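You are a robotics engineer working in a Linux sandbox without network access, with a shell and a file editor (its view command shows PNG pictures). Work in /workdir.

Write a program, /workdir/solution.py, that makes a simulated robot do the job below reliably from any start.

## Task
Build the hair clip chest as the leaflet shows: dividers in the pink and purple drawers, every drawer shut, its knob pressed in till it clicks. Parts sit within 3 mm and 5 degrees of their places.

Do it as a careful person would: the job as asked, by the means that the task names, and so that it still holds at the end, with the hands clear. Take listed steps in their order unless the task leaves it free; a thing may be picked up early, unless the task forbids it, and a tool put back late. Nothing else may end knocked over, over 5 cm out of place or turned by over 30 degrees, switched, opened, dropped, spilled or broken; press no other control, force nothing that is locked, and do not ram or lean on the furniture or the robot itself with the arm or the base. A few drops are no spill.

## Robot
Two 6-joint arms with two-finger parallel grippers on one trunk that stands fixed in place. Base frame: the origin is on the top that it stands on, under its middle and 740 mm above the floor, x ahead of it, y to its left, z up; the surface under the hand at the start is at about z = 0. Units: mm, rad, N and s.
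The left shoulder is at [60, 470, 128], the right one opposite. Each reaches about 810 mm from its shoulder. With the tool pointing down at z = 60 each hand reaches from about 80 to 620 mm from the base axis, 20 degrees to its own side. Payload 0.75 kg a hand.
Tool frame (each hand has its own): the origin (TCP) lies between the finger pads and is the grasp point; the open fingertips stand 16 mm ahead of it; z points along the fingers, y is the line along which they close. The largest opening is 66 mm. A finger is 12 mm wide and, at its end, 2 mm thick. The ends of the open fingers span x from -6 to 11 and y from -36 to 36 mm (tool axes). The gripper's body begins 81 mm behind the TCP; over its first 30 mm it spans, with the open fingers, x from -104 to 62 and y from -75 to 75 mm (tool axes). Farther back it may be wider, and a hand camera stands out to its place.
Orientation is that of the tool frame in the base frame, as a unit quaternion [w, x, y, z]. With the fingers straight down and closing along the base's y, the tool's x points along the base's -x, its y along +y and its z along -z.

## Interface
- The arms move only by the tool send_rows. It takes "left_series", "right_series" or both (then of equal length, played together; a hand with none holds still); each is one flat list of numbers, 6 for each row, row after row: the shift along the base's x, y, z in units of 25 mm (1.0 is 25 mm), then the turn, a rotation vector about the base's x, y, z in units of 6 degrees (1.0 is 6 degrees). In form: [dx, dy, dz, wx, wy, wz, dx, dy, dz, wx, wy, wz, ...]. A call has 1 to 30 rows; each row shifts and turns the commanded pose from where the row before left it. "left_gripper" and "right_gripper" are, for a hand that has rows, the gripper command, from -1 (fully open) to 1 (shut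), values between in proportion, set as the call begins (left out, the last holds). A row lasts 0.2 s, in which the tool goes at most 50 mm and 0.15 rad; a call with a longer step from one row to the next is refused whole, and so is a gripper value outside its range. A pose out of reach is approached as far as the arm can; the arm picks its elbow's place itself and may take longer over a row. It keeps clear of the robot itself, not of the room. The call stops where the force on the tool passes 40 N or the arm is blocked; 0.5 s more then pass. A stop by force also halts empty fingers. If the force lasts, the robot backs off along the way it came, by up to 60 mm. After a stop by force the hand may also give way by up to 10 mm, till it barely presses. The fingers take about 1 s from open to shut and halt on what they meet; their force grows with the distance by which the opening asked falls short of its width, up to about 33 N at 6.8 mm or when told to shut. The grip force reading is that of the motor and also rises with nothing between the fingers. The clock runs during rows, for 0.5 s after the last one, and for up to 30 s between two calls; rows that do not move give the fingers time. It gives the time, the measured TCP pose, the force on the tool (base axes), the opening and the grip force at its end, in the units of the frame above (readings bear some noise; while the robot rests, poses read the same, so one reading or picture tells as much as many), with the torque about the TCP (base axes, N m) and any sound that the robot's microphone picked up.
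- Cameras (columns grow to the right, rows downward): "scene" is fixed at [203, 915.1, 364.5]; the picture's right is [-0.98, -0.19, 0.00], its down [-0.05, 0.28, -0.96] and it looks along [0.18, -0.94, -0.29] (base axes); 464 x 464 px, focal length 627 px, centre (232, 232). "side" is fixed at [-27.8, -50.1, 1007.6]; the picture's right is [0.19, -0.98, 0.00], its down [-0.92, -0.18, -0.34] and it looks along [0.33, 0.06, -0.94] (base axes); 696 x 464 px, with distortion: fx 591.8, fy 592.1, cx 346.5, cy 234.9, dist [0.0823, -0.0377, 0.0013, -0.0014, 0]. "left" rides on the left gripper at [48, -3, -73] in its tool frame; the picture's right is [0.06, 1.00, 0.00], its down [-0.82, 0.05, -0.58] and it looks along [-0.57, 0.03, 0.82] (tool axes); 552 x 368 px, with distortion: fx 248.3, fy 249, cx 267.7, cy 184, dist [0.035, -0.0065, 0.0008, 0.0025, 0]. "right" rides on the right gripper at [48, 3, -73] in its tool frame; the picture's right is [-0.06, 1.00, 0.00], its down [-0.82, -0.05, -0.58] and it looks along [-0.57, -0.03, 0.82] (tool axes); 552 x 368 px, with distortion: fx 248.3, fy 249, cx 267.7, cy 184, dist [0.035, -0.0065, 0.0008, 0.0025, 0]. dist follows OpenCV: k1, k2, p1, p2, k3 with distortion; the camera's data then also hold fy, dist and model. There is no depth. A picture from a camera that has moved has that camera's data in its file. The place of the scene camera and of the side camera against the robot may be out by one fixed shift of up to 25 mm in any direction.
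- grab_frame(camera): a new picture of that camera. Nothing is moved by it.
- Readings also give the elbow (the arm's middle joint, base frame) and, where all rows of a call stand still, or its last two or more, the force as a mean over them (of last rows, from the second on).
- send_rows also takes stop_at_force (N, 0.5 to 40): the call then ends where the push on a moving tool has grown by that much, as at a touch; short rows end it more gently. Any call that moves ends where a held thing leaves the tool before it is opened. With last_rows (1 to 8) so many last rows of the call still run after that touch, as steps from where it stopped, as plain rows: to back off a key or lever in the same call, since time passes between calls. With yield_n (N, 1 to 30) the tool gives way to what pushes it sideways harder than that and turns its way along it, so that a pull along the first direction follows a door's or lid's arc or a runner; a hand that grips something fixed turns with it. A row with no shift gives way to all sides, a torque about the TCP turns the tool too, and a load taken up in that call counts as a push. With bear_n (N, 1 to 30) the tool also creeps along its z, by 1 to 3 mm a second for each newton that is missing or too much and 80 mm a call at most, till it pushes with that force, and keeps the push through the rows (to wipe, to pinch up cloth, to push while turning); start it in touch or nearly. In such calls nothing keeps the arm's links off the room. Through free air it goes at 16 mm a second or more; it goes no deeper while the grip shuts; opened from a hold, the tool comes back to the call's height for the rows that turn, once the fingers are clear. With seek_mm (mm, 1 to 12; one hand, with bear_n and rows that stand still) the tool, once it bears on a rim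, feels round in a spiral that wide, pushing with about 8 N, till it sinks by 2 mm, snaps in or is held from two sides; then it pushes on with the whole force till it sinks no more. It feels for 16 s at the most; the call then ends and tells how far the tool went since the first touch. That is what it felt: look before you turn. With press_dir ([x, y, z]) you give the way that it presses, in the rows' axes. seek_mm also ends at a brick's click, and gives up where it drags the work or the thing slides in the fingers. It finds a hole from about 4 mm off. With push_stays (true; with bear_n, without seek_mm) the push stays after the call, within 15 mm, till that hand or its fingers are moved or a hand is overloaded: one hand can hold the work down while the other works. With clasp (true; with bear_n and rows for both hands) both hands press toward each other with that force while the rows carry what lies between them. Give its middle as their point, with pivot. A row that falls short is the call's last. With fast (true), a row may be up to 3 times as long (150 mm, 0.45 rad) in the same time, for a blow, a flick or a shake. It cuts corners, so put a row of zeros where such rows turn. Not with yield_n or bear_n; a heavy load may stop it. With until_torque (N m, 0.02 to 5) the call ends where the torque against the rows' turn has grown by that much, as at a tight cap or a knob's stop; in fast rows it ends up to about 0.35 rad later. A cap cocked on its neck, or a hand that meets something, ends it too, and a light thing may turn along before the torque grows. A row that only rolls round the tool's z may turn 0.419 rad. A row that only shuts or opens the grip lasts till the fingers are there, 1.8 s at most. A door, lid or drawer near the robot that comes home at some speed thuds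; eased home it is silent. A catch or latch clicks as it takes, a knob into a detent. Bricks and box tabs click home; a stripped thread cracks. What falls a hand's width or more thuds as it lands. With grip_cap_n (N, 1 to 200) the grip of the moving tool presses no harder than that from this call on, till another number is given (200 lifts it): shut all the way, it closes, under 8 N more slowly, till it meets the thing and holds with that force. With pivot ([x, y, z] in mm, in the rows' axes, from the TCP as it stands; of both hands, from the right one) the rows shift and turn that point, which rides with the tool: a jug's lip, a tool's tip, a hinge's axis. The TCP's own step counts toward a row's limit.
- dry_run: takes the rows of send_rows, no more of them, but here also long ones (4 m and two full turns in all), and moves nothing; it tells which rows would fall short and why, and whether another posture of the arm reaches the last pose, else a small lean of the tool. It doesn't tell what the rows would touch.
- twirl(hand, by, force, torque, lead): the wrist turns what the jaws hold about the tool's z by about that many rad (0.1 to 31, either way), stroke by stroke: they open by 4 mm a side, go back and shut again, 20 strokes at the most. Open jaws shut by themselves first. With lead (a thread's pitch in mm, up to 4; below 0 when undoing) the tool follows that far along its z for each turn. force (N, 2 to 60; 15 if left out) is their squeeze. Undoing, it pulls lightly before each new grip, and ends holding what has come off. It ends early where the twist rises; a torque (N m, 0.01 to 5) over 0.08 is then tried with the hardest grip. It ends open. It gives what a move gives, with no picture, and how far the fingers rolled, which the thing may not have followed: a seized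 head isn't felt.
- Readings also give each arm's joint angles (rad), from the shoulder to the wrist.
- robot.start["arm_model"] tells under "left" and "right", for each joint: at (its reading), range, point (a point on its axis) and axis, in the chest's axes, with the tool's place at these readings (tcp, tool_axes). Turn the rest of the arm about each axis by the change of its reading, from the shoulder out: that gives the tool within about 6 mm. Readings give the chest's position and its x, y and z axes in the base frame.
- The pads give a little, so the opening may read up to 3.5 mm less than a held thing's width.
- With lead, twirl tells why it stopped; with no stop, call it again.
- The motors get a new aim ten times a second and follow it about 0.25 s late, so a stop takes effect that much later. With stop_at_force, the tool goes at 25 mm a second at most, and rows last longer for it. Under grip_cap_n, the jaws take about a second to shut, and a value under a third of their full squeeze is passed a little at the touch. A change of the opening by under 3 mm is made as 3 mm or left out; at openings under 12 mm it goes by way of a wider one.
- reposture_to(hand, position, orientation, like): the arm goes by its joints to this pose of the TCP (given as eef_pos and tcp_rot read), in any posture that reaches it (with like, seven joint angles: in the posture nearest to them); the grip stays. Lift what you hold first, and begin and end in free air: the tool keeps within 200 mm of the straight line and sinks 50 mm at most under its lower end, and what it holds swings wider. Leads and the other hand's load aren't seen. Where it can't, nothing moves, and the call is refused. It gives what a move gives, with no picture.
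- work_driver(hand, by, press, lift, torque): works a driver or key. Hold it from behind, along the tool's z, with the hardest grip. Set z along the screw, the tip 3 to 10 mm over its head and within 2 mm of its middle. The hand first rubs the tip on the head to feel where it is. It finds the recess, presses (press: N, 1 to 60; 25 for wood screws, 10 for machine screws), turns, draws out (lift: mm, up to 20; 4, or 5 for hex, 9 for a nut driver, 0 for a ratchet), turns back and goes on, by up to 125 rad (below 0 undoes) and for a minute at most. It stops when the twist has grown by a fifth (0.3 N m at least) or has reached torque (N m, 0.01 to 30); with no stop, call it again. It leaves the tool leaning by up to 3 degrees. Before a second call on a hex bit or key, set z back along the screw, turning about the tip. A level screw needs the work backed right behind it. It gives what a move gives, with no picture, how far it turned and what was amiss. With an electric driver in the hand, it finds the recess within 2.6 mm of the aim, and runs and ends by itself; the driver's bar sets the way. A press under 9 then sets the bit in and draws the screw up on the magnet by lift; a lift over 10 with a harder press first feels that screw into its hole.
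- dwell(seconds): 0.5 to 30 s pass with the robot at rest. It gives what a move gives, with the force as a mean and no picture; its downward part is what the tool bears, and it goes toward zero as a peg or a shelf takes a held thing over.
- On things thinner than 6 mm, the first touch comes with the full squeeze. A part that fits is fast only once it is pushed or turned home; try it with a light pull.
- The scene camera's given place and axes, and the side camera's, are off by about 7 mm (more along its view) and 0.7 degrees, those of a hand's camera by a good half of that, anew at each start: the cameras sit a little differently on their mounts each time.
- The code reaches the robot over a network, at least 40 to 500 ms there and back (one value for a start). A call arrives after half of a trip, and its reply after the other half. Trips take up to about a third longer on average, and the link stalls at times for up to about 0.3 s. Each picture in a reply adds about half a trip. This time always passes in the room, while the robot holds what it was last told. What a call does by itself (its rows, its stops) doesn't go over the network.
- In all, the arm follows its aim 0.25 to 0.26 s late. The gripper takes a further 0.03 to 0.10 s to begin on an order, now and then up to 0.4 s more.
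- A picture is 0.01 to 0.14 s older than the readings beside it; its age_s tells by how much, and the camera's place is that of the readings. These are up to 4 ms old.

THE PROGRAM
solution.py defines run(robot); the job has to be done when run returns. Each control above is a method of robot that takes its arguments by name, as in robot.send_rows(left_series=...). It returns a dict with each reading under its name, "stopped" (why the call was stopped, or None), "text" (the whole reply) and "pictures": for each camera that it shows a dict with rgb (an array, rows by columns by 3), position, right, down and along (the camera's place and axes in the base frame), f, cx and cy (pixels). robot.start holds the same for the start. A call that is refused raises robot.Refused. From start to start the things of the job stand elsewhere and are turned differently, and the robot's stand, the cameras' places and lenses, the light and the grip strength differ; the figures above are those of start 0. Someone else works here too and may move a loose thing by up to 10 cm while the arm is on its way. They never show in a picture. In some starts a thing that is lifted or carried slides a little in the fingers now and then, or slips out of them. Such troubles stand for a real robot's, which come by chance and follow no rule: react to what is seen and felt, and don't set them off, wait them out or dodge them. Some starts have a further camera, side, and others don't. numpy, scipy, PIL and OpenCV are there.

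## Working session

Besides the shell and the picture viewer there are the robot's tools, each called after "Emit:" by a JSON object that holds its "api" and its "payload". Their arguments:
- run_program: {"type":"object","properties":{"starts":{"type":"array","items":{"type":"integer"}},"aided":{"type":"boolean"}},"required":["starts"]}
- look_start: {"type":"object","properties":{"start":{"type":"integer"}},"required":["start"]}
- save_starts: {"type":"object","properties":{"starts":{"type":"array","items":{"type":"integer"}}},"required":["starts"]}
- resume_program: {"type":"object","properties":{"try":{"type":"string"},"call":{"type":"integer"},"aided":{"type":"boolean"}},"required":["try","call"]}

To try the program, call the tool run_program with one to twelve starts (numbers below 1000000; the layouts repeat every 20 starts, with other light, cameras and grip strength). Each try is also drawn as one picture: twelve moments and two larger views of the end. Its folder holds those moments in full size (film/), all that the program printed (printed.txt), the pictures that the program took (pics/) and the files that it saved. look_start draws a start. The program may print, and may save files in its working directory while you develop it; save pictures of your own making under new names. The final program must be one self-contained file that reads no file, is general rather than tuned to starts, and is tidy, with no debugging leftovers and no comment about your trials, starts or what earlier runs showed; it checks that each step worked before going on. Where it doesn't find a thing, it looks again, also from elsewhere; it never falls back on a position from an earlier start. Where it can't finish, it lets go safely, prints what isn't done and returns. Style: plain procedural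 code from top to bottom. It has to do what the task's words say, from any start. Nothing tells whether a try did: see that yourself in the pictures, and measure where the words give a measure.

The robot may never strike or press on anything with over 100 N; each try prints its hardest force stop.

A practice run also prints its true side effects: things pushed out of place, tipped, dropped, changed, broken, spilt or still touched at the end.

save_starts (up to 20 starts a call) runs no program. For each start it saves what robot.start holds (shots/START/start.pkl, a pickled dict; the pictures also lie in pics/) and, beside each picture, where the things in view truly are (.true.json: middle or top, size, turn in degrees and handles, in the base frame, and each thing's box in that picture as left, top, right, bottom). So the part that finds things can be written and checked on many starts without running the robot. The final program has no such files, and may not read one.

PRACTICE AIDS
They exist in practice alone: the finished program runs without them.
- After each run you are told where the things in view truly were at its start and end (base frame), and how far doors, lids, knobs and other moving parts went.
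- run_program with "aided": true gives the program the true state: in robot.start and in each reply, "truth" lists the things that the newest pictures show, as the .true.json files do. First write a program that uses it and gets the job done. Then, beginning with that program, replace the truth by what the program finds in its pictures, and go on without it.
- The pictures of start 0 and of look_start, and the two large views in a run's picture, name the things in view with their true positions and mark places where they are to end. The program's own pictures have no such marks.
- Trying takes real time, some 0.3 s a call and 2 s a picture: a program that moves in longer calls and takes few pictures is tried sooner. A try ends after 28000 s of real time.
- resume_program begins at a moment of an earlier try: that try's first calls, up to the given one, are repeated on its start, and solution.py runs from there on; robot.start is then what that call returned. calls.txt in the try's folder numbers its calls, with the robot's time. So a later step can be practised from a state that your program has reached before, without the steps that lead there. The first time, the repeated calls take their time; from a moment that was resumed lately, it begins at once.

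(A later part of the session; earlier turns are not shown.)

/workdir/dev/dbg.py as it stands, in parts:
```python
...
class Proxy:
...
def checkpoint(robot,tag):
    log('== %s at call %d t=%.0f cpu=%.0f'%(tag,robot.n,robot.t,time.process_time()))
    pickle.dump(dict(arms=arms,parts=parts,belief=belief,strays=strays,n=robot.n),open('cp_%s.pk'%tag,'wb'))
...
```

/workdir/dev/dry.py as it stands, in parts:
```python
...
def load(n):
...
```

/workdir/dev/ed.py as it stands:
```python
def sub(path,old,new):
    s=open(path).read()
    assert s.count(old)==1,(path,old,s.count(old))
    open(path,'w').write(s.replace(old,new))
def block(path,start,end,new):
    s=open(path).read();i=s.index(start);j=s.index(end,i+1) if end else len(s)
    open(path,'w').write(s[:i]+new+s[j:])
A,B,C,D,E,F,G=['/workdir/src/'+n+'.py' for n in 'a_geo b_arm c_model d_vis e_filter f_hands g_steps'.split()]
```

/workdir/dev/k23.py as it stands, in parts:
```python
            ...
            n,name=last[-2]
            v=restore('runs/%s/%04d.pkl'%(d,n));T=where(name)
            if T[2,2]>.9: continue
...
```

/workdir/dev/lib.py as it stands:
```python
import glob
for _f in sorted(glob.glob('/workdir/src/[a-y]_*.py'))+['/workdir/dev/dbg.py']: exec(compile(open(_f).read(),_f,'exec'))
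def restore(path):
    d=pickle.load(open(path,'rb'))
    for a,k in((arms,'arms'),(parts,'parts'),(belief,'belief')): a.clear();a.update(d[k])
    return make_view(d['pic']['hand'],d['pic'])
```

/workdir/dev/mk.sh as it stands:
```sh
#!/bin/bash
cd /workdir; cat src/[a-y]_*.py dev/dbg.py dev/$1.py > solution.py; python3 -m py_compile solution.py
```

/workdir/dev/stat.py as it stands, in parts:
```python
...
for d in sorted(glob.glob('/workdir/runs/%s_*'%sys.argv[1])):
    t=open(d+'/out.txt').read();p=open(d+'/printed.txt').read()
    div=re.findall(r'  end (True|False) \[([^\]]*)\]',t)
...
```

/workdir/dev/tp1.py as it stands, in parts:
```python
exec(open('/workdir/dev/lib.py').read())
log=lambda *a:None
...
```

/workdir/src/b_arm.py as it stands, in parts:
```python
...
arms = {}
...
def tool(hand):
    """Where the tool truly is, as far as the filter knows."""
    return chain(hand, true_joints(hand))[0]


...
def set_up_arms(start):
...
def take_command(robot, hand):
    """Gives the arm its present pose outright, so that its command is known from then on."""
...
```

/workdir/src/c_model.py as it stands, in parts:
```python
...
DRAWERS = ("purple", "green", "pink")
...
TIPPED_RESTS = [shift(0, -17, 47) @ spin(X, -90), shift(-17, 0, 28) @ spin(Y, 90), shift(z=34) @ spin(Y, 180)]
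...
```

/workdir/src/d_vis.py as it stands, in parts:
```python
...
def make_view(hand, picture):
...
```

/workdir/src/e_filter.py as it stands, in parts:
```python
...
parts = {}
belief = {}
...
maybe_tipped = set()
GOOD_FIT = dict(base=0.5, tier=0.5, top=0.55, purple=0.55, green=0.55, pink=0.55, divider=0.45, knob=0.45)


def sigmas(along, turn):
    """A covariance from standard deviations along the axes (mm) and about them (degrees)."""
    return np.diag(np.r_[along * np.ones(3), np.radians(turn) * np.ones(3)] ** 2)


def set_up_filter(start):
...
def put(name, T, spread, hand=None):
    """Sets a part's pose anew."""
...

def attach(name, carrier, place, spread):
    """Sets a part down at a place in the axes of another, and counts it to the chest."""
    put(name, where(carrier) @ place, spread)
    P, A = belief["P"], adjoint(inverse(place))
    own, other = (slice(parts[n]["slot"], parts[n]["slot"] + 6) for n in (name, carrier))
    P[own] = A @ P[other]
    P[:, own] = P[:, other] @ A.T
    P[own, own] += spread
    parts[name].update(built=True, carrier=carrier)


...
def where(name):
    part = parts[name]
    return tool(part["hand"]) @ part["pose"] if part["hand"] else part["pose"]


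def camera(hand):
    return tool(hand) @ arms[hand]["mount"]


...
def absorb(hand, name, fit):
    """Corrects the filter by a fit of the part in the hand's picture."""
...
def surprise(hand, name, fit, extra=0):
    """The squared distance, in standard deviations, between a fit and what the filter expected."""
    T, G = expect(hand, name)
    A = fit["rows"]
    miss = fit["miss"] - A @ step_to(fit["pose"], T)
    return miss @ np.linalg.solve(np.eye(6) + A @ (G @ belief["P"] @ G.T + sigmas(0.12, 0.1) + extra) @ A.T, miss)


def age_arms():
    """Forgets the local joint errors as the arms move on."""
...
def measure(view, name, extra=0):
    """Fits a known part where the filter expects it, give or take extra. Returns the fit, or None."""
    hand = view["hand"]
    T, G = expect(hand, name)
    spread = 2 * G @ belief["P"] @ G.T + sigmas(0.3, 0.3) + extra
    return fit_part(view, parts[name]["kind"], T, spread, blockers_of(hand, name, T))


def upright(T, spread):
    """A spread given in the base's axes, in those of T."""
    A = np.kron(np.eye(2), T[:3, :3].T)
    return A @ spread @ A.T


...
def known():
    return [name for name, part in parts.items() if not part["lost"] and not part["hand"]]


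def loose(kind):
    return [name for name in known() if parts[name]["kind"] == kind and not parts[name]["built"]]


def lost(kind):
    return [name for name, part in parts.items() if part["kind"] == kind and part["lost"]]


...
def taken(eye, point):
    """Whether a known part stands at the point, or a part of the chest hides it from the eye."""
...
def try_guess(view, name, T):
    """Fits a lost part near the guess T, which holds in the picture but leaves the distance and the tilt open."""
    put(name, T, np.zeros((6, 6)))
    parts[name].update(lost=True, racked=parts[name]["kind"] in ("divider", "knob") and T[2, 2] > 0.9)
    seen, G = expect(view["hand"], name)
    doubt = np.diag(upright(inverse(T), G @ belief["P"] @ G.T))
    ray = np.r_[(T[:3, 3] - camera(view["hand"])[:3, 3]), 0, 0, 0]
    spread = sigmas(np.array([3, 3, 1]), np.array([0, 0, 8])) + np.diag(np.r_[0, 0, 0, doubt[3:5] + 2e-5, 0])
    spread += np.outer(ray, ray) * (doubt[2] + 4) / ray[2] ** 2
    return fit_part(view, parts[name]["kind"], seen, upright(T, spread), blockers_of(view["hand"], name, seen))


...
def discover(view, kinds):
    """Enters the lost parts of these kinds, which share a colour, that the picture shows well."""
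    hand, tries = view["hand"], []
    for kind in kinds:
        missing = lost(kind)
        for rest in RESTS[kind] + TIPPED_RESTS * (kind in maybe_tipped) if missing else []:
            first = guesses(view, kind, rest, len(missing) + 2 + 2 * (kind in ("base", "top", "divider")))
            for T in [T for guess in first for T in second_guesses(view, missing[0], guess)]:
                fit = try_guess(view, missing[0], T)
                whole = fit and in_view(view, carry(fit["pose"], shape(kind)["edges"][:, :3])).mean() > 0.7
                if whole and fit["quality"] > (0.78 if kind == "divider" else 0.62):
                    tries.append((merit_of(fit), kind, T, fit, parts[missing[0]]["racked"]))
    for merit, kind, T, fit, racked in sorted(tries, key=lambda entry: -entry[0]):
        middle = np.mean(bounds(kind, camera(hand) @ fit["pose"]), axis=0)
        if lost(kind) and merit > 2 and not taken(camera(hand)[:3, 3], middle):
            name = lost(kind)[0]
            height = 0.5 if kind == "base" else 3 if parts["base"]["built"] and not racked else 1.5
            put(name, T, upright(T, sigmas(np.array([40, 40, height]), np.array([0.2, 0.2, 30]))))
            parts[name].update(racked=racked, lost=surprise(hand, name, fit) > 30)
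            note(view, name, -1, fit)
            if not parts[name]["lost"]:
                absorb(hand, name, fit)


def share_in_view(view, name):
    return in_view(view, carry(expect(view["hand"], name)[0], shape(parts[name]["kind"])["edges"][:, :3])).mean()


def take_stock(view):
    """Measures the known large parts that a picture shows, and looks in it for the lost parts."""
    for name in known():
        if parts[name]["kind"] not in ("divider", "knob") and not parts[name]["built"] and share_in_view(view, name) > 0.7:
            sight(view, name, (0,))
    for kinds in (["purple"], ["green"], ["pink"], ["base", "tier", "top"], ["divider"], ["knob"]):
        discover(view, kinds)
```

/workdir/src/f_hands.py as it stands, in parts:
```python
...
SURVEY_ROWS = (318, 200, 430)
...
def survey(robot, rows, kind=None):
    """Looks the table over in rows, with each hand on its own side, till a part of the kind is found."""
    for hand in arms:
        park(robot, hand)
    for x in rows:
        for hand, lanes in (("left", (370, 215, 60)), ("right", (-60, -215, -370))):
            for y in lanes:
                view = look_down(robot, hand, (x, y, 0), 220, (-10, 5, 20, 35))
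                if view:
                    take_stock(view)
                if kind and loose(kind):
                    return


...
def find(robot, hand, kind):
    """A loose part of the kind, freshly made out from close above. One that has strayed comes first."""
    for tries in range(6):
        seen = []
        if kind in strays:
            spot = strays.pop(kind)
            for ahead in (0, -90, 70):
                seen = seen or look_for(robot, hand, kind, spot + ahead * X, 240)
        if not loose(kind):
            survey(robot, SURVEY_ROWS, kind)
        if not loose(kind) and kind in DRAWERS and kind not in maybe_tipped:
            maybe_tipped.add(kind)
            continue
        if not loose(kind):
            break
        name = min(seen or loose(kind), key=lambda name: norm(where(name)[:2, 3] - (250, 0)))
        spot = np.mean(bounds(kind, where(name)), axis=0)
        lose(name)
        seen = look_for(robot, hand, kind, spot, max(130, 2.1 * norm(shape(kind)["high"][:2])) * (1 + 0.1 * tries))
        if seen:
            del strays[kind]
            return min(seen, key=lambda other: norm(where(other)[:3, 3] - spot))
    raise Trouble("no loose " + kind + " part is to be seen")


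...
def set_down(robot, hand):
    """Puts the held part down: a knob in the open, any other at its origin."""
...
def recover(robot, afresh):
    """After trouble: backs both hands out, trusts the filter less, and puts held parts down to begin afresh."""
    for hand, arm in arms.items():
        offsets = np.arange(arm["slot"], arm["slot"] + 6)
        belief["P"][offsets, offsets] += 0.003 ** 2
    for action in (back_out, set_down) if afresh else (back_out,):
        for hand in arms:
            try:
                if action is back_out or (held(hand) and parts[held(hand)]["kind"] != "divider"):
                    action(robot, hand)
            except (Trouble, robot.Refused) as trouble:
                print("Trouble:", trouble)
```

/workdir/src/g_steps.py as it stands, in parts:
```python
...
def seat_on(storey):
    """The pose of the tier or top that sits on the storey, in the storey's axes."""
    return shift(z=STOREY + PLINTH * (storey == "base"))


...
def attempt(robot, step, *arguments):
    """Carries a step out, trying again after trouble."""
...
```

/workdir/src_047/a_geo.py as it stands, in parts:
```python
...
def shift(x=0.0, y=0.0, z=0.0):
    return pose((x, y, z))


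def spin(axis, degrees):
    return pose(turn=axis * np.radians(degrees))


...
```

View /workdir/v/a.jpg

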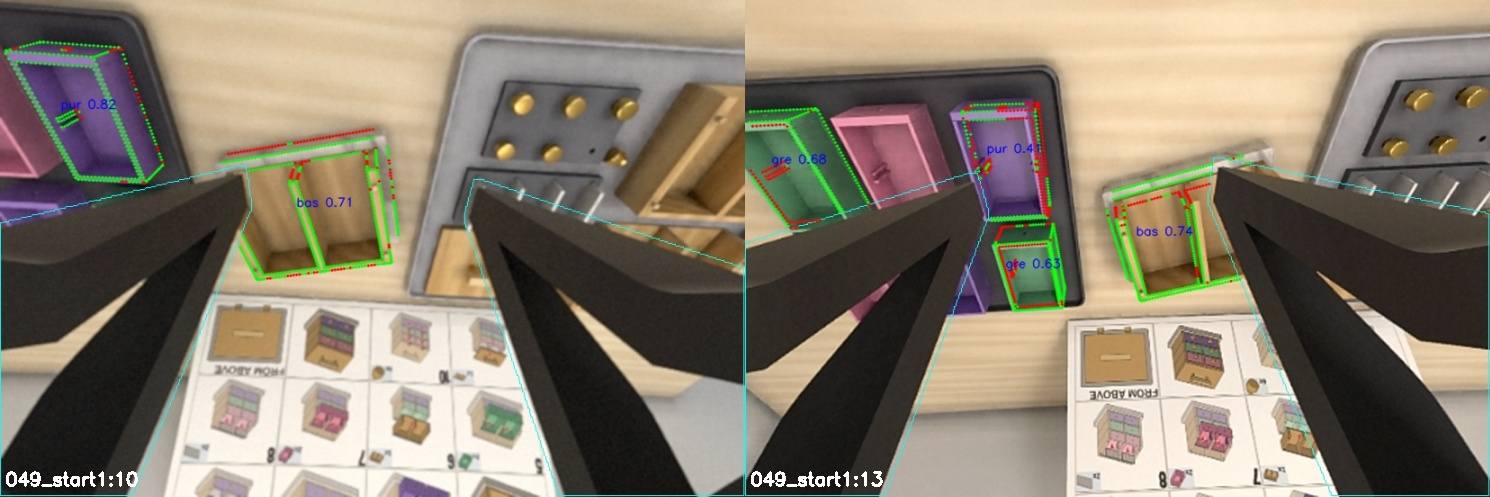

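```bash
cd /workdir && cat > dev/rp1.py <<'EOF'
exec(open('/workdir/dev/lib.py').read())
import re,os
log=lambda *a:None
note=lambda *a:None
def replay(d,seed):
    t=open(d+'/out.txt').read()
    seq=sorted({int(n) for n,h in re.findall(r'\[(\d+) ([lr])\]',t) if h=='r' and int(n)<=17})
    maybe_tipped.clear()
    for k,n in enumerate(seq):
        s=pickle.load(open('%s/%04d.pkl'%(d,n),'rb'))
        if k==0:
            for a,key in((arms,'arms'),(parts,'parts'),(belief,'belief')): a.clear();a.update(s[key])
            if seed: arms['right']['offset']=arms['right']['offset']+np.random.default_rng(seed).normal(0,.012,6)
        else:
            arms['right'].update(q=s['arms']['right']['q'],width=s['arms']['right']['width']);age_arms()
        v=make_view('right',s['pic']);take_stock(v)
    qs=[];chis=[]
    for n in known():
        if parts[n]['kind'] in DRAWERS and share_in_view(v,n)>.7:
            f=measure(v,n,sigmas(6,3));qs.append(round(f['quality'],2) if f else 0);chis.append(round(surprise('right',n,f)) if f else -1)
    return sum(parts[n]['kind'] in DRAWERS for n in known()),round(tool('right')[2,3],1),max(chis,default=-1)
for d in sorted(glob.glob('/workdir/runs/04[69]_*'))[int(sys.argv[1])::2]:
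    print(d[14:],[replay(d,seed) for seed in range(4)],flush=True)
EOF
export OMP_NUM_THREADS=1 OPENBLAS_NUM_THREADS=1; time (python3 dev/rp1.py 0 > v/d1.txt & python3 dev/rp1.py 1 > v/d2.txt; wait); cat v/d1.txt v/d2.txt | sed 's/np.float64//g'
```

```text
046_start100 [(6, (238.5), 2), (6, (238.5), 20), (6, (238.6), 1), (6, (238.6), 1)]
046_start102 [(6, (237.6), 3), (6, (237.7), 3), (6, (237.7), 3), (6, (237.7), 3)]
046_start105 [(6, (237.6), 3), (6, (237.7), 3), (6, (237.7), 3), (6, (237.7), 2)]
046_start108 [(6, (236.8), 7), (6, (236.9), 7), (6, (236.9), 7), (3, (225.4), 213)]
046_start110 [(6, (236.8), 9), (6, (236.9), 6), (6, (236.9), 6), (6, (236.8), 6)]
046_start115 [(6, (238.0), 3), (6, (238.0), 3), (6, (238.1), 3), (6, (238.0), 4)]
049_start0 [(6, (238.3), 4), (6, (238.2), 5), (6, (238.4), 5), (6, (238.3), 6)]
049_start2 [(6, (237.2), 4), (6, (237.2), 4), (6, (237.2), 38), (6, (237.2), 4)]
049_start4 [(6, (237.2), 5), (6, (237.2), 5), (6, (237.3), 5), (6, (237.3), 5)]
046_start101 [(6, (237.6), 3), (6, (237.6), 3), (6, (237.7), 3), (6, (237.6), 3)]
046_start103 [(6, (239.4), 6), (6, (239.2), 4), (6, (239.4), 6), (6, (239.4), 7)]
046_start106 [(6, (237.6), 4), (6, (237.6), 4), (6, (237.6), 4), (6, (237.6), 4)]
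046_start109 [(6, (239.2), 3), (6, (239.3), 3), (6, (239.3), 3), (6, (239.2), 3)]
046_start112 [(6, (238.6), 14), (6, (238.6), 14), (6, (238.7), 14), (6, (238.8), 12)]
046_start117 [(6, (234.2), 4), (6, (234.2), 4), (6, (234.3), 4), (6, (234.1), 4)]
049_start1 [(6, (243.2), 1781), (6, (226.9), 1), (6, (227.0), 1), (6, (226.9), 1)]
049_start3 [(6, (239.3), 6), (6, (247.1), 1080), (6, (239.4), 6), (6, (239.3), 6)]
049_start5 [(6, (237.1), 8), (6, (237.2), 8), (6, (237.2), 8), (6, (237.1), 8)]
real	4m27.737s
user	8m45.168s
sys	0m3.694s
```

```bash
cd /workdir && cat > /tmp/e.py <<'EOF'
exec(open('dev/ed.py').read())
sub(E,'''def attach(name, carrier''','''def distrust(hand, angle):
    """Allows that each joint of the arm is off by about this angle more."""
    offsets = arms[hand]["slot"] + np.arange(6)
    belief["P"][offsets, offsets] += angle ** 2


def attach(name, carrier''')
sub(F,'''    for hand, arm in arms.items():
        offsets = np.arange(arm["slot"], arm["slot"] + 6)
        belief["P"][offsets, offsets] += 0.003 ** 2
''','''    for hand in arms:
        distrust(hand, 0.003)
''')
sub(E,'''            parts[name].update(racked=racked, lost=surprise(hand, name, fit) > 30)
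''','''            # While the arms are still being measured, a very clear drawer overrules what was found before.
            if kind in DRAWERS and fit["quality"] > 0.85 and not parts["base"]["built"] and surprise(hand, name, fit) > 30:
                distrust(hand, 0.03)
            parts[name].update(racked=racked, lost=surprise(hand, name, fit) > 30)
''')
block(E,'def take_stock(','    for kinds in (["purple"]','''def take_stock(view):
    """Measures the known large parts that a picture shows clearly, the best first, and looks in it for the lost parts."""
    fits = {name: measure(view, name) for name in known() if parts[name]["kind"] not in ("divider", "knob")
            and not parts[name]["built"] and share_in_view(view, name) > 0.7}
    for name in sorted(filter(fits.get, fits), key=lambda name: -fits[name]["quality"]):
        fit = measure(view, name)
        note(view, name, 0, fit)
        if fit and fit["quality"] > 0.8 and surprise(view["hand"], name, fit) < 22:
            absorb(view["hand"], name, fit)
''')
EOF
python3 /tmp/e.py; export OMP_NUM_THREADS=1 OPENBLAS_NUM_THREADS=1; time (python3 dev/rp1.py 0 > v/d1.txt & python3 dev/rp1.py 1 > v/d2.txt; wait); cat v/d1.txt v/d2.txt | sed 's/np.float64//g'
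```

```text
046_start100 [(6, (238.5), 20), (6, (238.5), 20), (6, (238.5), 19), (6, (238.5), 20)]
046_start102 [(6, (237.4), 3), (6, (237.5), 3), (6, (237.5), 3), (6, (237.4), 3)]
046_start105 [(6, (237.6), 3), (6, (237.7), 3), (6, (237.7), 3), (6, (237.6), 3)]
046_start108 [(6, (236.6), 7), (6, (236.6), 7), (6, (236.7), 7), (6, (236.6), 7)]
046_start110 [(6, (237.2), 10), (6, (237.0), 9), (6, (237.0), 10), (6, (237.1), 9)]
046_start115 [(6, (237.7), 3), (6, (237.7), 3), (6, (237.8), 4), (6, (237.7), 3)]
049_start0 [(6, (236.9), 6), (6, (236.5), 13), (6, (236.5), 13), (6, (236.7), 6)]
049_start2 [(6, (237.1), 4), (6, (237.1), 4), (6, (237.2), 4), (6, (237.1), 38)]
049_start4 [(6, (237.1), 5), (6, (237.1), 5), (6, (237.1), 5), (6, (237.1), 5)]
046_start101 [(6, (237.6), 3), (6, (237.6), 3), (6, (237.7), 3), (6, (237.6), 3)]
046_start103 [(6, (239.1), 5), (6, (239.2), 5), (6, (239.2), 5), (6, (239.1), 5)]
046_start106 [(6, (237.2), 4), (6, (237.2), 4), (6, (237.2), 4), (6, (237.2), 4)]
046_start109 [(6, (239.2), 3), (6, (239.2), 3), (6, (239.3), 3), (6, (239.2), 3)]
046_start112 [(6, (238.8), 5), (6, (238.8), 5), (6, (238.8), 5), (6, (238.7), 6)]
046_start117 [(6, (234.2), 4), (6, (234.2), 4), (6, (234.2), 4), (6, (234.1), 4)]
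049_start1 [(6, (226.7), 1), (6, (226.9), 1), (6, (227.0), 1), (6, (226.9), 1)]
049_start3 [(6, (239.2), 15), (6, (239.2), 15), (6, (239.3), 15), (6, (239.2), 16)]
049_start5 [(6, (237.3), 4), (6, (237.4), 4), (6, (237.4), 4), (6, (237.3), 4)]
real	5m0.491s
user	9m48.012s
sys	0m3.765s
```

```bash
cd /workdir && cat > /tmp/e.py <<'EOF'
exec(open('dev/ed.py').read())
sub(E,'''    spread += np.outer(ray, ray) * (doubt[2] + 4) / ray[2] ** 2
''','''    spread += np.outer(ray, ray) * (doubt[2] + 4) / ray[2] ** 2 + ASKEW * (parts[name]["kind"] in maybe_tipped)
''')
sub(E,'''            put(name, T, upright(T, sigmas(np.array([40, 40, height]), np.array([0.2, 0.2, 30]))))
''','''            spread = sigmas(np.array([40, 40, height]), np.array([0.2, 0.2, 30])) + ASKEW * (kind in maybe_tipped)
            put(name, T, upright(T, spread))
''')
sub(E,'''divider=0.45, knob=0.45)
''','''divider=0.45, knob=0.45)
# How far a part may be off its rest if it has come down on a tray's rim or on another part.
ASKEW = np.diag([0, 0, 6, 0.12, 0.12, 0]) ** 2
''')
sub(E,'''RESTS[kind] + TIPPED_RESTS * (kind in maybe_tipped) if missing else []:''','''RESTS[kind] + TIPPED_RESTS * (kind in DRAWERS and kind in maybe_tipped) if missing else []:''')
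sub(E,'''        if lost(kind) and merit > 2 and not taken(camera(hand)[:3, 3], middle):''','''        if lost(kind) and merit > 2 and not taken(camera(hand)[:3, 3], np.r_[middle[:2], min(middle[2], 30)]):''')
sub(F,'''        if not loose(kind) and kind in DRAWERS and kind not in maybe_tipped:''','''        if not loose(kind) and kind in (*DRAWERS, "tier", "top") and kind not in maybe_tipped:''')
EOF
python3 /tmp/e.py; cat > dev/rp2.py <<'EOF'
exec(open('/workdir/dev/lib.py').read())
import re,os
log=lambda *a:None
note=lambda *a:None
def replay(d,seed):
    t=open(d+'/out.txt').read()
    seq=sorted({int(n) for n,h in re.findall(r'\[(\d+) ([lr])\]',t) if h=='l' and int(n)<=11})
    for k,n in enumerate(seq):
        s=pickle.load(open('%s/%04d.pkl'%(d,n),'rb'))
        if k==0:
            for a,key in((arms,'arms'),(parts,'parts'),(belief,'belief')): a.clear();a.update(s[key])
            for p in parts.values(): p['lost']=True
            if seed: arms['left']['offset']=arms['left']['offset']+np.random.default_rng(seed).normal(0,.012,6)
        else:
            arms['left'].update(q=s['arms']['left']['q'],width=s['arms']['left']['width']);age_arms()
        v=make_view('left',s['pic']);take_stock(v)
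    return ''.join(str(len(loose(k))) for k in ('base','tier','top','divider','knob')),float(round(tool('left')[2,3],1))
for d in sorted(glob.glob('/workdir/runs/04[69]_*'))[int(sys.argv[1])::2]:
    print(d[14:],[replay(d,seed) for seed in range(3)],flush=True)
EOF
export OMP_NUM_THREADS=1 OPENBLAS_NUM_THREADS=1; time (python3 dev/rp2.py 0 > v/d1.txt & python3 dev/rp2.py 1 > v/d2.txt; wait); cat v/d1.txt v/d2.txt
```

```text
046_start100 [('12136', 229.6), ('12136', 229.6), ('12136', 229.6)]
046_start102 [('12146', 228.8), ('12146', 228.8), ('12146', 228.8)]
046_start105 [('12146', 230.8), ('12146', 230.8), ('12146', 230.8)]
046_start108 [('12146', 228.1), ('12146', 228.2), ('12146', 228.2)]
046_start110 [('02146', 229.1), ('02146', 229.0), ('02146', 229.0)]
046_start115 [('12146', 227.8), ('12146', 227.8), ('12146', 227.8)]
049_start0 [('12146', 229.1), ('12146', 229.1), ('12146', 229.1)]
049_start2 [('12116', 229.1), ('12116', 229.1), ('12116', 229.1)]
049_start4 [('12146', 227.3), ('12146', 227.4), ('12146', 227.4)]
046_start101 [('12146', 226.0), ('12146', 226.0), ('12146', 226.0)]
046_start103 [('12146', 227.9), ('12146', 227.5), ('12146', 227.5)]
046_start106 [('12146', 229.2), ('12146', 229.2), ('12146', 229.2)]
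046_start109 [('12146', 231.5), ('12146', 231.5), ('12146', 231.5)]
046_start112 [('12146', 225.7), ('12146', 225.7), ('12146', 225.8)]
046_start117 [('01146', 228.1), ('01146', 228.2), ('01146', 228.0)]
049_start1 [('12146', 227.3), ('12146', 227.3), ('12146', 227.3)]
049_start3 [('12126', 228.3), ('12126', 228.4), ('12126', 228.3)]
049_start5 [('12116', 227.6), ('12116', 227.6), ('12126', 227.6)]
real	6m35.522s
user	12m55.193s
sys	0m3.106s
```

```bash
cd /workdir && python3 - <<'EOF'
import json
for t in json.load(open('/workdir/shots/127/pics/000_side.true.json'))['things']:
    if 'tray' in t['name'] or 'rack' in t['name']: print({k:t[k] for k in t if k!='box'})
EOF
cat > dev/x8.py <<'EOF'
CASES={0:('purple',shift(-50,0,14),0),2:('purple',shift(0,38,14),0),3:('purple',shift(-50,30,14),35),4:('tier',shift(-50,0,14),0),5:('tier',shift(-40,50,14),-25)}
def run(robot):
    import os
    robot=Proxy(robot);set_up_arms(robot.start);set_up_filter(robot.start)
    for h in arms: take_command(robot,h)
    attempt(robot,survey,SURVEY_ROWS[:1]);attempt(robot,place_base)
    kind,move_by,yaw=CASES[int(os.getcwd().split('start')[-1])%6]
    hand='right' if kind=='purple' else 'left'
    name=attempt(robot,fetch,hand,kind,where('base')@shift(0,-110,25) if kind=='purple' else where('base')@seat_on('base'))
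    parts[name]['origin']=move_by@parts[name]['origin']@spin(Z,yaw);set_down(robot,hand)
    checkpoint(robot,'tipped')
    try:
        if kind=='purple':
            for side in (-1,1):
                d=attempt(robot,put_drawer,'purple','base',side);attempt(robot,shut_drawer,d,'base',side);checkpoint(robot,'d%d'%side)
        else:
            storey='base'
            for k in range(2):
                below,storey=storey,attempt(robot,put_on,'tier',storey);attempt(robot,check_on,storey,below);checkpoint(robot,'t%d'%k)
    except Trouble: print('FAILED')
    attempt(robot,clear_hands)
EOF
bash dev/mk.sh x8
```

```text
(no output)
```

Emit:
{"api": "run_program", "payload": {"starts": [0,2,3,4,5]}}

```text
start 0: the program ran to its end; ended at 807 s after 390 calls; force stops 0; side effects: none; picture: runs/050_start0/film.png
truly, at the start (base frame, mm): clip chest base middle [416.0, 26.0, 32.0], turned 11.0 degrees; chest tier middle [307.0, 385.0, 27.0], turned -90.0 degrees; chest tier middle [439.0, 385.0, 27.0], turned -90.0 degrees; chest top middle [454.0, 228.0, 22.0], turned -90.0 degrees; purple chest drawer middle [428.0, -230.0, 21.0], turned -90.0 degrees; white drawer divider middle [366.0, 283.0, 19.0], turned 0.0 degrees; purple chest drawer middle [308.0, -144.0, 21.0], turned -90.0 degrees; white drawer divider middle [366.0, 248.0, 19.0], turned 0.0 degrees; green chest drawer middle [308.0, -316.0, 21.0], turned -90.0 degrees; green chest drawer middle [428.0, -144.0, 21.0], turned -90.0 degrees; pink chest drawer middle [308.0, -230.0, 21.0], turned -90.0 degrees; white drawer divider middle [366.0, 213.0, 19.0], turned 0.0 degrees; pink chest drawer middle [428.0, -316.0, 21.0], turned -90.0 degrees; white drawer divider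 middle [366.0, 178.0, 19.0], turned 0.0 degrees; drawer knob middle [275.0, 270.0, 16.0], turned 90.0 degrees; drawer knob middle [275.0, 230.0, 16.0], turned 90.0 degrees
truly, at the end (base frame, mm): clip chest base middle [348.0, -3.0, 32.0], turned -90.0 degrees; chest tier middle [307.0, 385.0, 27.0], turned -90.0 degrees; chest tier middle [439.0, 385.0, 27.0], turned -90.0 degrees; chest top middle [454.0, 228.0, 22.0], turned -90.0 degrees; purple chest drawer middle [346.0, 29.0, 39.0], turned -90.0 degrees; white drawer divider middle [366.0, 283.0, 19.0], turned 0.0 degrees; purple chest drawer middle [262.0, -144.0, 28.0], turned -91.0 degrees; white drawer divider middle [366.0, 248.0, 19.0], turned 0.0 degrees; green chest drawer middle [308.0, -316.0, 21.0], turned -90.0 degrees; green chest drawer middle [428.0, -144.0, 21.0], turned -90.0 degrees; pink chest drawer middle [308.0, -230.0, 21.0], turned -90.0 degrees; white drawer divider middle [366.0, 213.0, 19.0], turned 0.0 degrees; pink chest drawer middle [428.0, -316.0, 21.0], turned -90.0 degrees; white drawer divider middle [366.0, 178.0, 19.0], turned 0.0 degrees; drawer knob middle [275.0, 270.0, 16.0], turned 90.0 degrees; drawer knob middle [275.0, 230.0, 16.0], turned 90.0 degrees
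Trouble: no loose purple part is to be seen
Trouble: no loose purple part is to be seen
Trouble: no loose purple part is to be seen
Trouble: no loose purple part is to be seen
Trouble: purple 2 is not where it was
Trouble: purple 2 is not where it was
FAILED

start 2: the program ran to its end; ended at 322 s after 136 calls; force stops 0; side effects: none; picture: runs/050_start2/film.png
truly, at the start (base frame, mm): clip chest base middle [370.0, 22.0, 32.0], turned -113.0 degrees; chest tier middle [307.0, 385.0, 27.0], turned -90.0 degrees; chest tier middle [439.0, 385.0, 27.0], turned -90.0 degrees; chest top middle [454.0, 228.0, 22.0], turned -90.0 degrees; purple chest drawer middle [439.0, -238.0, 21.0], turned -90.0 degrees; white drawer divider middle [366.0, 283.0, 19.0], turned 0.0 degrees; purple chest drawer middle [319.0, -152.0, 21.0], turned -90.0 degrees; white drawer divider middle [366.0, 248.0, 19.0], turned 0.0 degrees; green chest drawer middle [319.0, -324.0, 21.0], turned -90.0 degrees; green chest drawer middle [439.0, -152.0, 21.0], turned -90.0 degrees; pink chest drawer middle [319.0, -238.0, 21.0], turned -90.0 degrees; white drawer divider middle [366.0, 213.0, 19.0], turned 0.0 degrees; pink chest drawer middle [439.0, -324.0, 21.0], turned -90.0 degrees; white drawer divider middle [366.0, 178.0, 19.0], turned 0.0 degrees; drawer knob middle [275.0, 270.0, 16.0], turned 90.0 degrees; drawer knob middle [275.0, 230.0, 16.0], turned 90.0 degrees
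truly, at the end (base frame, mm): clip chest base middle [348.0, -2.0, 32.0], turned -90.0 degrees; chest tier middle [307.0, 385.0, 27.0], turned -90.0 degrees; chest tier middle [439.0, 385.0, 27.0], turned -90.0 degrees; chest top middle [454.0, 228.0, 22.0], turned -90.0 degrees; purple chest drawer middle [439.0, -238.0, 21.0], turned -90.0 degrees; white drawer divider middle [366.0, 283.0, 19.0], turned 0.0 degrees; purple chest drawer middle [321.0, -118.0, 28.0], turned -92.0 degrees; white drawer divider middle [366.0, 248.0, 19.0], turned 0.0 degrees; green chest drawer middle [319.0, -324.0, 21.0], turned -90.0 degrees; green chest drawer middle [439.0, -152.0, 21.0], turned -90.0 degrees; pink chest drawer middle [319.0, -238.0, 21.0], turned -90.0 degrees; white drawer divider middle [366.0, 213.0, 19.0], turned 0.0 degrees; pink chest drawer middle [439.0, -324.0, 21.0], turned -90.0 degrees; white drawer divider middle [366.0, 178.0, 19.0], turned 0.0 degrees; drawer knob middle [275.0, 270.0, 16.0], turned 90.0 degrees; drawer knob middle [275.0, 230.0, 16.0], turned 90.0 degrees
Trouble: purple 1 is not where it was
Trouble: purple 1 is not where it was
Trouble: purple 1 is not where it was
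Trouble: purple 1 is not where it was
Trouble: purple 1 is not where it was
FAILED

start 3: the program ran to its end; ended at 417 s after 172 calls; force stops 0; side effects: none; picture: runs/050_start3/film.png
truly, at the start (base frame, mm): clip chest base middle [403.0, 19.0, 32.0], turned -83.0 degrees; chest tier middle [307.0, 385.0, 27.0], turned -90.0 degrees; chest tier middle [439.0, 385.0, 27.0], turned -90.0 degrees; chest top middle [454.0, 228.0, 22.0], turned -90.0 degrees; purple chest drawer middle [426.0, -240.0, 21.0], turned -95.0 degrees; white drawer divider middle [366.0, 283.0, 19.0], turned 0.0 degrees; purple chest drawer middle [314.0, -144.0, 21.0], turned -95.0 degrees; white drawer divider middle [366.0, 248.0, 19.0], turned 0.0 degrees; green chest drawer middle [299.0, -315.0, 21.0], turned -95.0 degrees; green chest drawer middle [434.0, -154.0, 21.0], turned -95.0 degrees; pink chest drawer middle [307.0, -230.0, 21.0], turned -95.0 degrees; white drawer divider middle [366.0, 213.0, 19.0], turned 0.0 degrees; pink chest drawer middle [419.0, -326.0, 21.0], turned -95.0 degrees; white drawer divider middle [366.0, 178.0, 19.0], turned 0.0 degrees; drawer knob middle [275.0, 270.0, 16.0], turned 90.0 degrees; drawer knob middle [275.0, 230.0, 16.0], turned 90.0 degrees
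truly, at the end (base frame, mm): clip chest base middle [346.0, -4.0, 32.0], turned -90.0 degrees; chest tier middle [307.0, 385.0, 27.0], turned -90.0 degrees; chest tier middle [439.0, 385.0, 27.0], turned -90.0 degrees; chest top middle [454.0, 228.0, 22.0], turned -90.0 degrees; purple chest drawer middle [426.0, -240.0, 21.0], turned -95.0 degrees; white drawer divider middle [366.0, 283.0, 19.0], turned 0.0 degrees; purple chest drawer middle [262.0, -111.0, 32.0], turned -61.0 degrees; white drawer divider middle [366.0, 248.0, 19.0], turned 0.0 degrees; green chest drawer middle [299.0, -315.0, 21.0], turned -95.0 degrees; green chest drawer middle [434.0, -154.0, 21.0], turned -95.0 degrees; pink chest drawer middle [307.0, -230.0, 21.0], turned -95.0 degrees; white drawer divider middle [366.0, 213.0, 19.0], turned 0.0 degrees; pink chest drawer middle [419.0, -326.0, 21.0], turned -95.0 degrees; white drawer divider middle [366.0, 178.0, 19.0], turned 0.0 degrees; drawer knob middle [275.0, 270.0, 16.0], turned 90.0 degrees; drawer knob middle [275.0, 230.0, 16.0], turned 90.0 degrees
Trouble: purple 1 is not where it was
Trouble: purple 1 is not where it was
Trouble: purple 1 is not where it was
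Trouble: purple 1 is not where it was
Trouble: purple 1 is not where it was
FAILED

start 4: the program ran to its end; ended at 267 s after 122 calls; force stops 0; side effects: none; picture: runs/050_start4/film.png
truly, at the start (base frame, mm): clip chest base middle [401.0, 36.0, 32.0], turned -166.0 degrees; chest tier middle [307.0, 385.0, 27.0], turned -90.0 degrees; chest tier middle [439.0, 385.0, 27.0], turned -90.0 degrees; chest top middle [454.0, 228.0, 22.0], turned -90.0 degrees; purple chest drawer middle [435.0, -258.0, 21.0], turned -88.0 degrees; white drawer divider middle [366.0, 283.0, 19.0], turned 0.0 degrees; purple chest drawer middle [312.0, -176.0, 21.0], turned -88.0 degrees; white drawer divider middle [366.0, 248.0, 19.0], turned 0.0 degrees; green chest drawer middle [318.0, -348.0, 21.0], turned -88.0 degrees; green chest drawer middle [432.0, -172.0, 21.0], turned -88.0 degrees; pink chest drawer middle [315.0, -262.0, 21.0], turned -88.0 degrees; white drawer divider middle [366.0, 213.0, 19.0], turned 0.0 degrees; pink chest drawer middle [438.0, -344.0, 21.0], turned -88.0 degrees; white drawer divider middle [366.0, 178.0, 19.0], turned 0.0 degrees; drawer knob middle [275.0, 270.0, 16.0], turned 90.0 degrees; drawer knob middle [275.0, 230.0, 16.0], turned 90.0 degrees
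truly, at the end (base frame, mm): clip chest base middle [342.0, -1.0, 32.0], turned -90.0 degrees; chest tier middle [260.0, 385.0, 33.0], turned -90.0 degrees; chest tier middle [439.0, 385.0, 27.0], turned -90.0 degrees; chest top middle [454.0, 228.0, 22.0], turned -90.0 degrees; purple chest drawer middle [435.0, -258.0, 21.0], turned -88.0 degrees; white drawer divider middle [366.0, 283.0, 19.0], turned 0.0 degrees; purple chest drawer middle [312.0, -176.0, 21.0], turned -88.0 degrees; white drawer divider middle [366.0, 248.0, 19.0], turned 0.0 degrees; green chest drawer middle [318.0, -348.0, 21.0], turned -88.0 degrees; green chest drawer middle [432.0, -172.0, 21.0], turned -88.0 degrees; pink chest drawer middle [315.0, -262.0, 21.0], turned -88.0 degrees; white drawer divider middle [366.0, 213.0, 19.0], turned 0.0 degrees; pink chest drawer middle [438.0, -344.0, 21.0], turned -88.0 degrees; white drawer divider middle [366.0, 178.0, 19.0], turned 0.0 degrees; drawer knob middle [275.0, 270.0, 16.0], turned 90.0 degrees; drawer knob middle [275.0, 230.0, 16.0], turned 90.0 degrees
Trouble: tier 1 is not where it was
Trouble: tier 1 is not where it was
Trouble: tier 1 is not where it was
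Trouble: tier 1 is not where it was
Trouble: tier 1 is not where it was
FAILED

start 5: the program ran to its end; ended at 332 s after 131 calls; force stops 0; side effects: none; picture: runs/050_start5/film.png
truly, at the start (base frame, mm): clip chest base middle [362.0, 29.0, 32.0], turned -142.0 degrees; chest tier middle [307.0, 385.0, 27.0], turned -90.0 degrees; chest tier middle [439.0, 385.0, 27.0], turned -90.0 degrees; chest top middle [454.0, 228.0, 22.0], turned -90.0 degrees; purple chest drawer middle [434.0, -249.0, 21.0], turned -87.0 degrees; white drawer divider middle [366.0, 283.0, 19.0], turned 0.0 degrees; purple chest drawer middle [309.0, -170.0, 21.0], turned -87.0 degrees; white drawer divider middle [366.0, 248.0, 19.0], turned 0.0 degrees; green chest drawer middle [319.0, -342.0, 21.0], turned -87.0 degrees; green chest drawer middle [429.0, -163.0, 21.0], turned -87.0 degrees; pink chest drawer middle [314.0, -256.0, 21.0], turned -87.0 degrees; white drawer divider middle [366.0, 213.0, 19.0], turned 0.0 degrees; pink chest drawer middle [439.0, -335.0, 21.0], turned -87.0 degrees; white drawer divider middle [366.0, 178.0, 19.0], turned 0.0 degrees; drawer knob middle [275.0, 270.0, 16.0], turned 90.0 degrees; drawer knob middle [275.0, 230.0, 16.0], turned 90.0 degrees
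truly, at the end (base frame, mm): clip chest base middle [349.0, -2.0, 32.0], turned -90.0 degrees; chest tier middle [349.0, -2.0, 80.0], turned -90.0 degrees; chest tier middle [349.0, -2.0, 119.0], turned -90.0 degrees; chest top middle [454.0, 228.0, 22.0], turned -90.0 degrees; purple chest drawer middle [434.0, -249.0, 21.0], turned -87.0 degrees; white drawer divider middle [366.0, 283.0, 19.0], turned 0.0 degrees; purple chest drawer middle [309.0, -170.0, 21.0], turned -87.0 degrees; white drawer divider middle [366.0, 248.0, 19.0], turned 0.0 degrees; green chest drawer middle [319.0, -342.0, 21.0], turned -87.0 degrees; green chest drawer middle [429.0, -163.0, 21.0], turned -87.0 degrees; pink chest drawer middle [314.0, -256.0, 21.0], turned -87.0 degrees; white drawer divider middle [366.0, 213.0, 19.0], turned 0.0 degrees; pink chest drawer middle [439.0, -335.0, 21.0], turned -87.0 degrees; white drawer divider middle [366.0, 178.0, 19.0], turned 0.0 degrees; drawer knob middle [275.0, 270.0, 16.0], turned 90.0 degrees; drawer knob middle [275.0, 230.0, 16.0], turned 90.0 degrees
```

```bash
cd /workdir; ls; ls src dev; wc -l src/*; ls runs | tail -20
```

```text
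__pycache__
all_truth.txt
dev
final_047.py
pics
runs
shots
solution.py
src
src_029
src_037
src_041
src_042
src_046
src_047
start0
v
dev:
__pycache__
an2.py
an3.py
an4.py
an5.py
an_move.py
brief.py
bund.py
cal1.pkl
cal1.py
cal2.py
col1.py
dbg.py
dry.py
dry.sh
ed.py
final.py
fing1.py
fing2.pkl
fing2.py
fing3.py
fit1.pkl
fit1.py
fit2.pkl
fit2.py
fit2d.pkl
fit2t.pkl
fr1.py
fr2.py
fr3.py
fr4.py
fr5.py
fr6.py
k1.py
k10.py
k11.py
k12.py
k13.py
k14.py
k15.py
k16.py
k17.py
k18.py
k2.py
k20.py
k21.py
k22.py
k23.py
k24.py
k3.py
k4.py
k5.py
k6.py
k7.py
k8.py
k9.py
lib.py
mk.sh
mshow.py
p1.py
p2.py
p3.py
p4.py
p5.py
p6.py
plot.py
rect1.py
rib.py
rib2.pkl
rib2.py
rib3.py
rp1.py
rp2.py
s1.py
s2.py
s3.py
s4.py
s5.py
show.py
stat.py
t.py
t_move.py
t_move2.py
tp1.py
tv1.py
v0.py
x1.py
x2.py
x3.py
x4.py
x5.py
x6.py
x7.py
x8.py
zoom.py

src:
a_geo.py
b_arm.py
c_model.py
d_vis.py
e_filter.py
f_hands.py
g_steps.py
   87 src/a_geo.py
  285 src/b_arm.py
  104 src/c_model.py
  295 src/d_vis.py
  385 src/e_filter.py
  449 src/f_hands.py
  474 src/g_steps.py
 2079 total
047_start129
047_start130
047_start131
047_start133
047_start134
047_start135
047_start136
047_start138
047_start139
049_start0
049_start1
049_start2
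049_start3
049_start4
049_start5
050_start0
050_start2
050_start3
050_start4
050_start5
```

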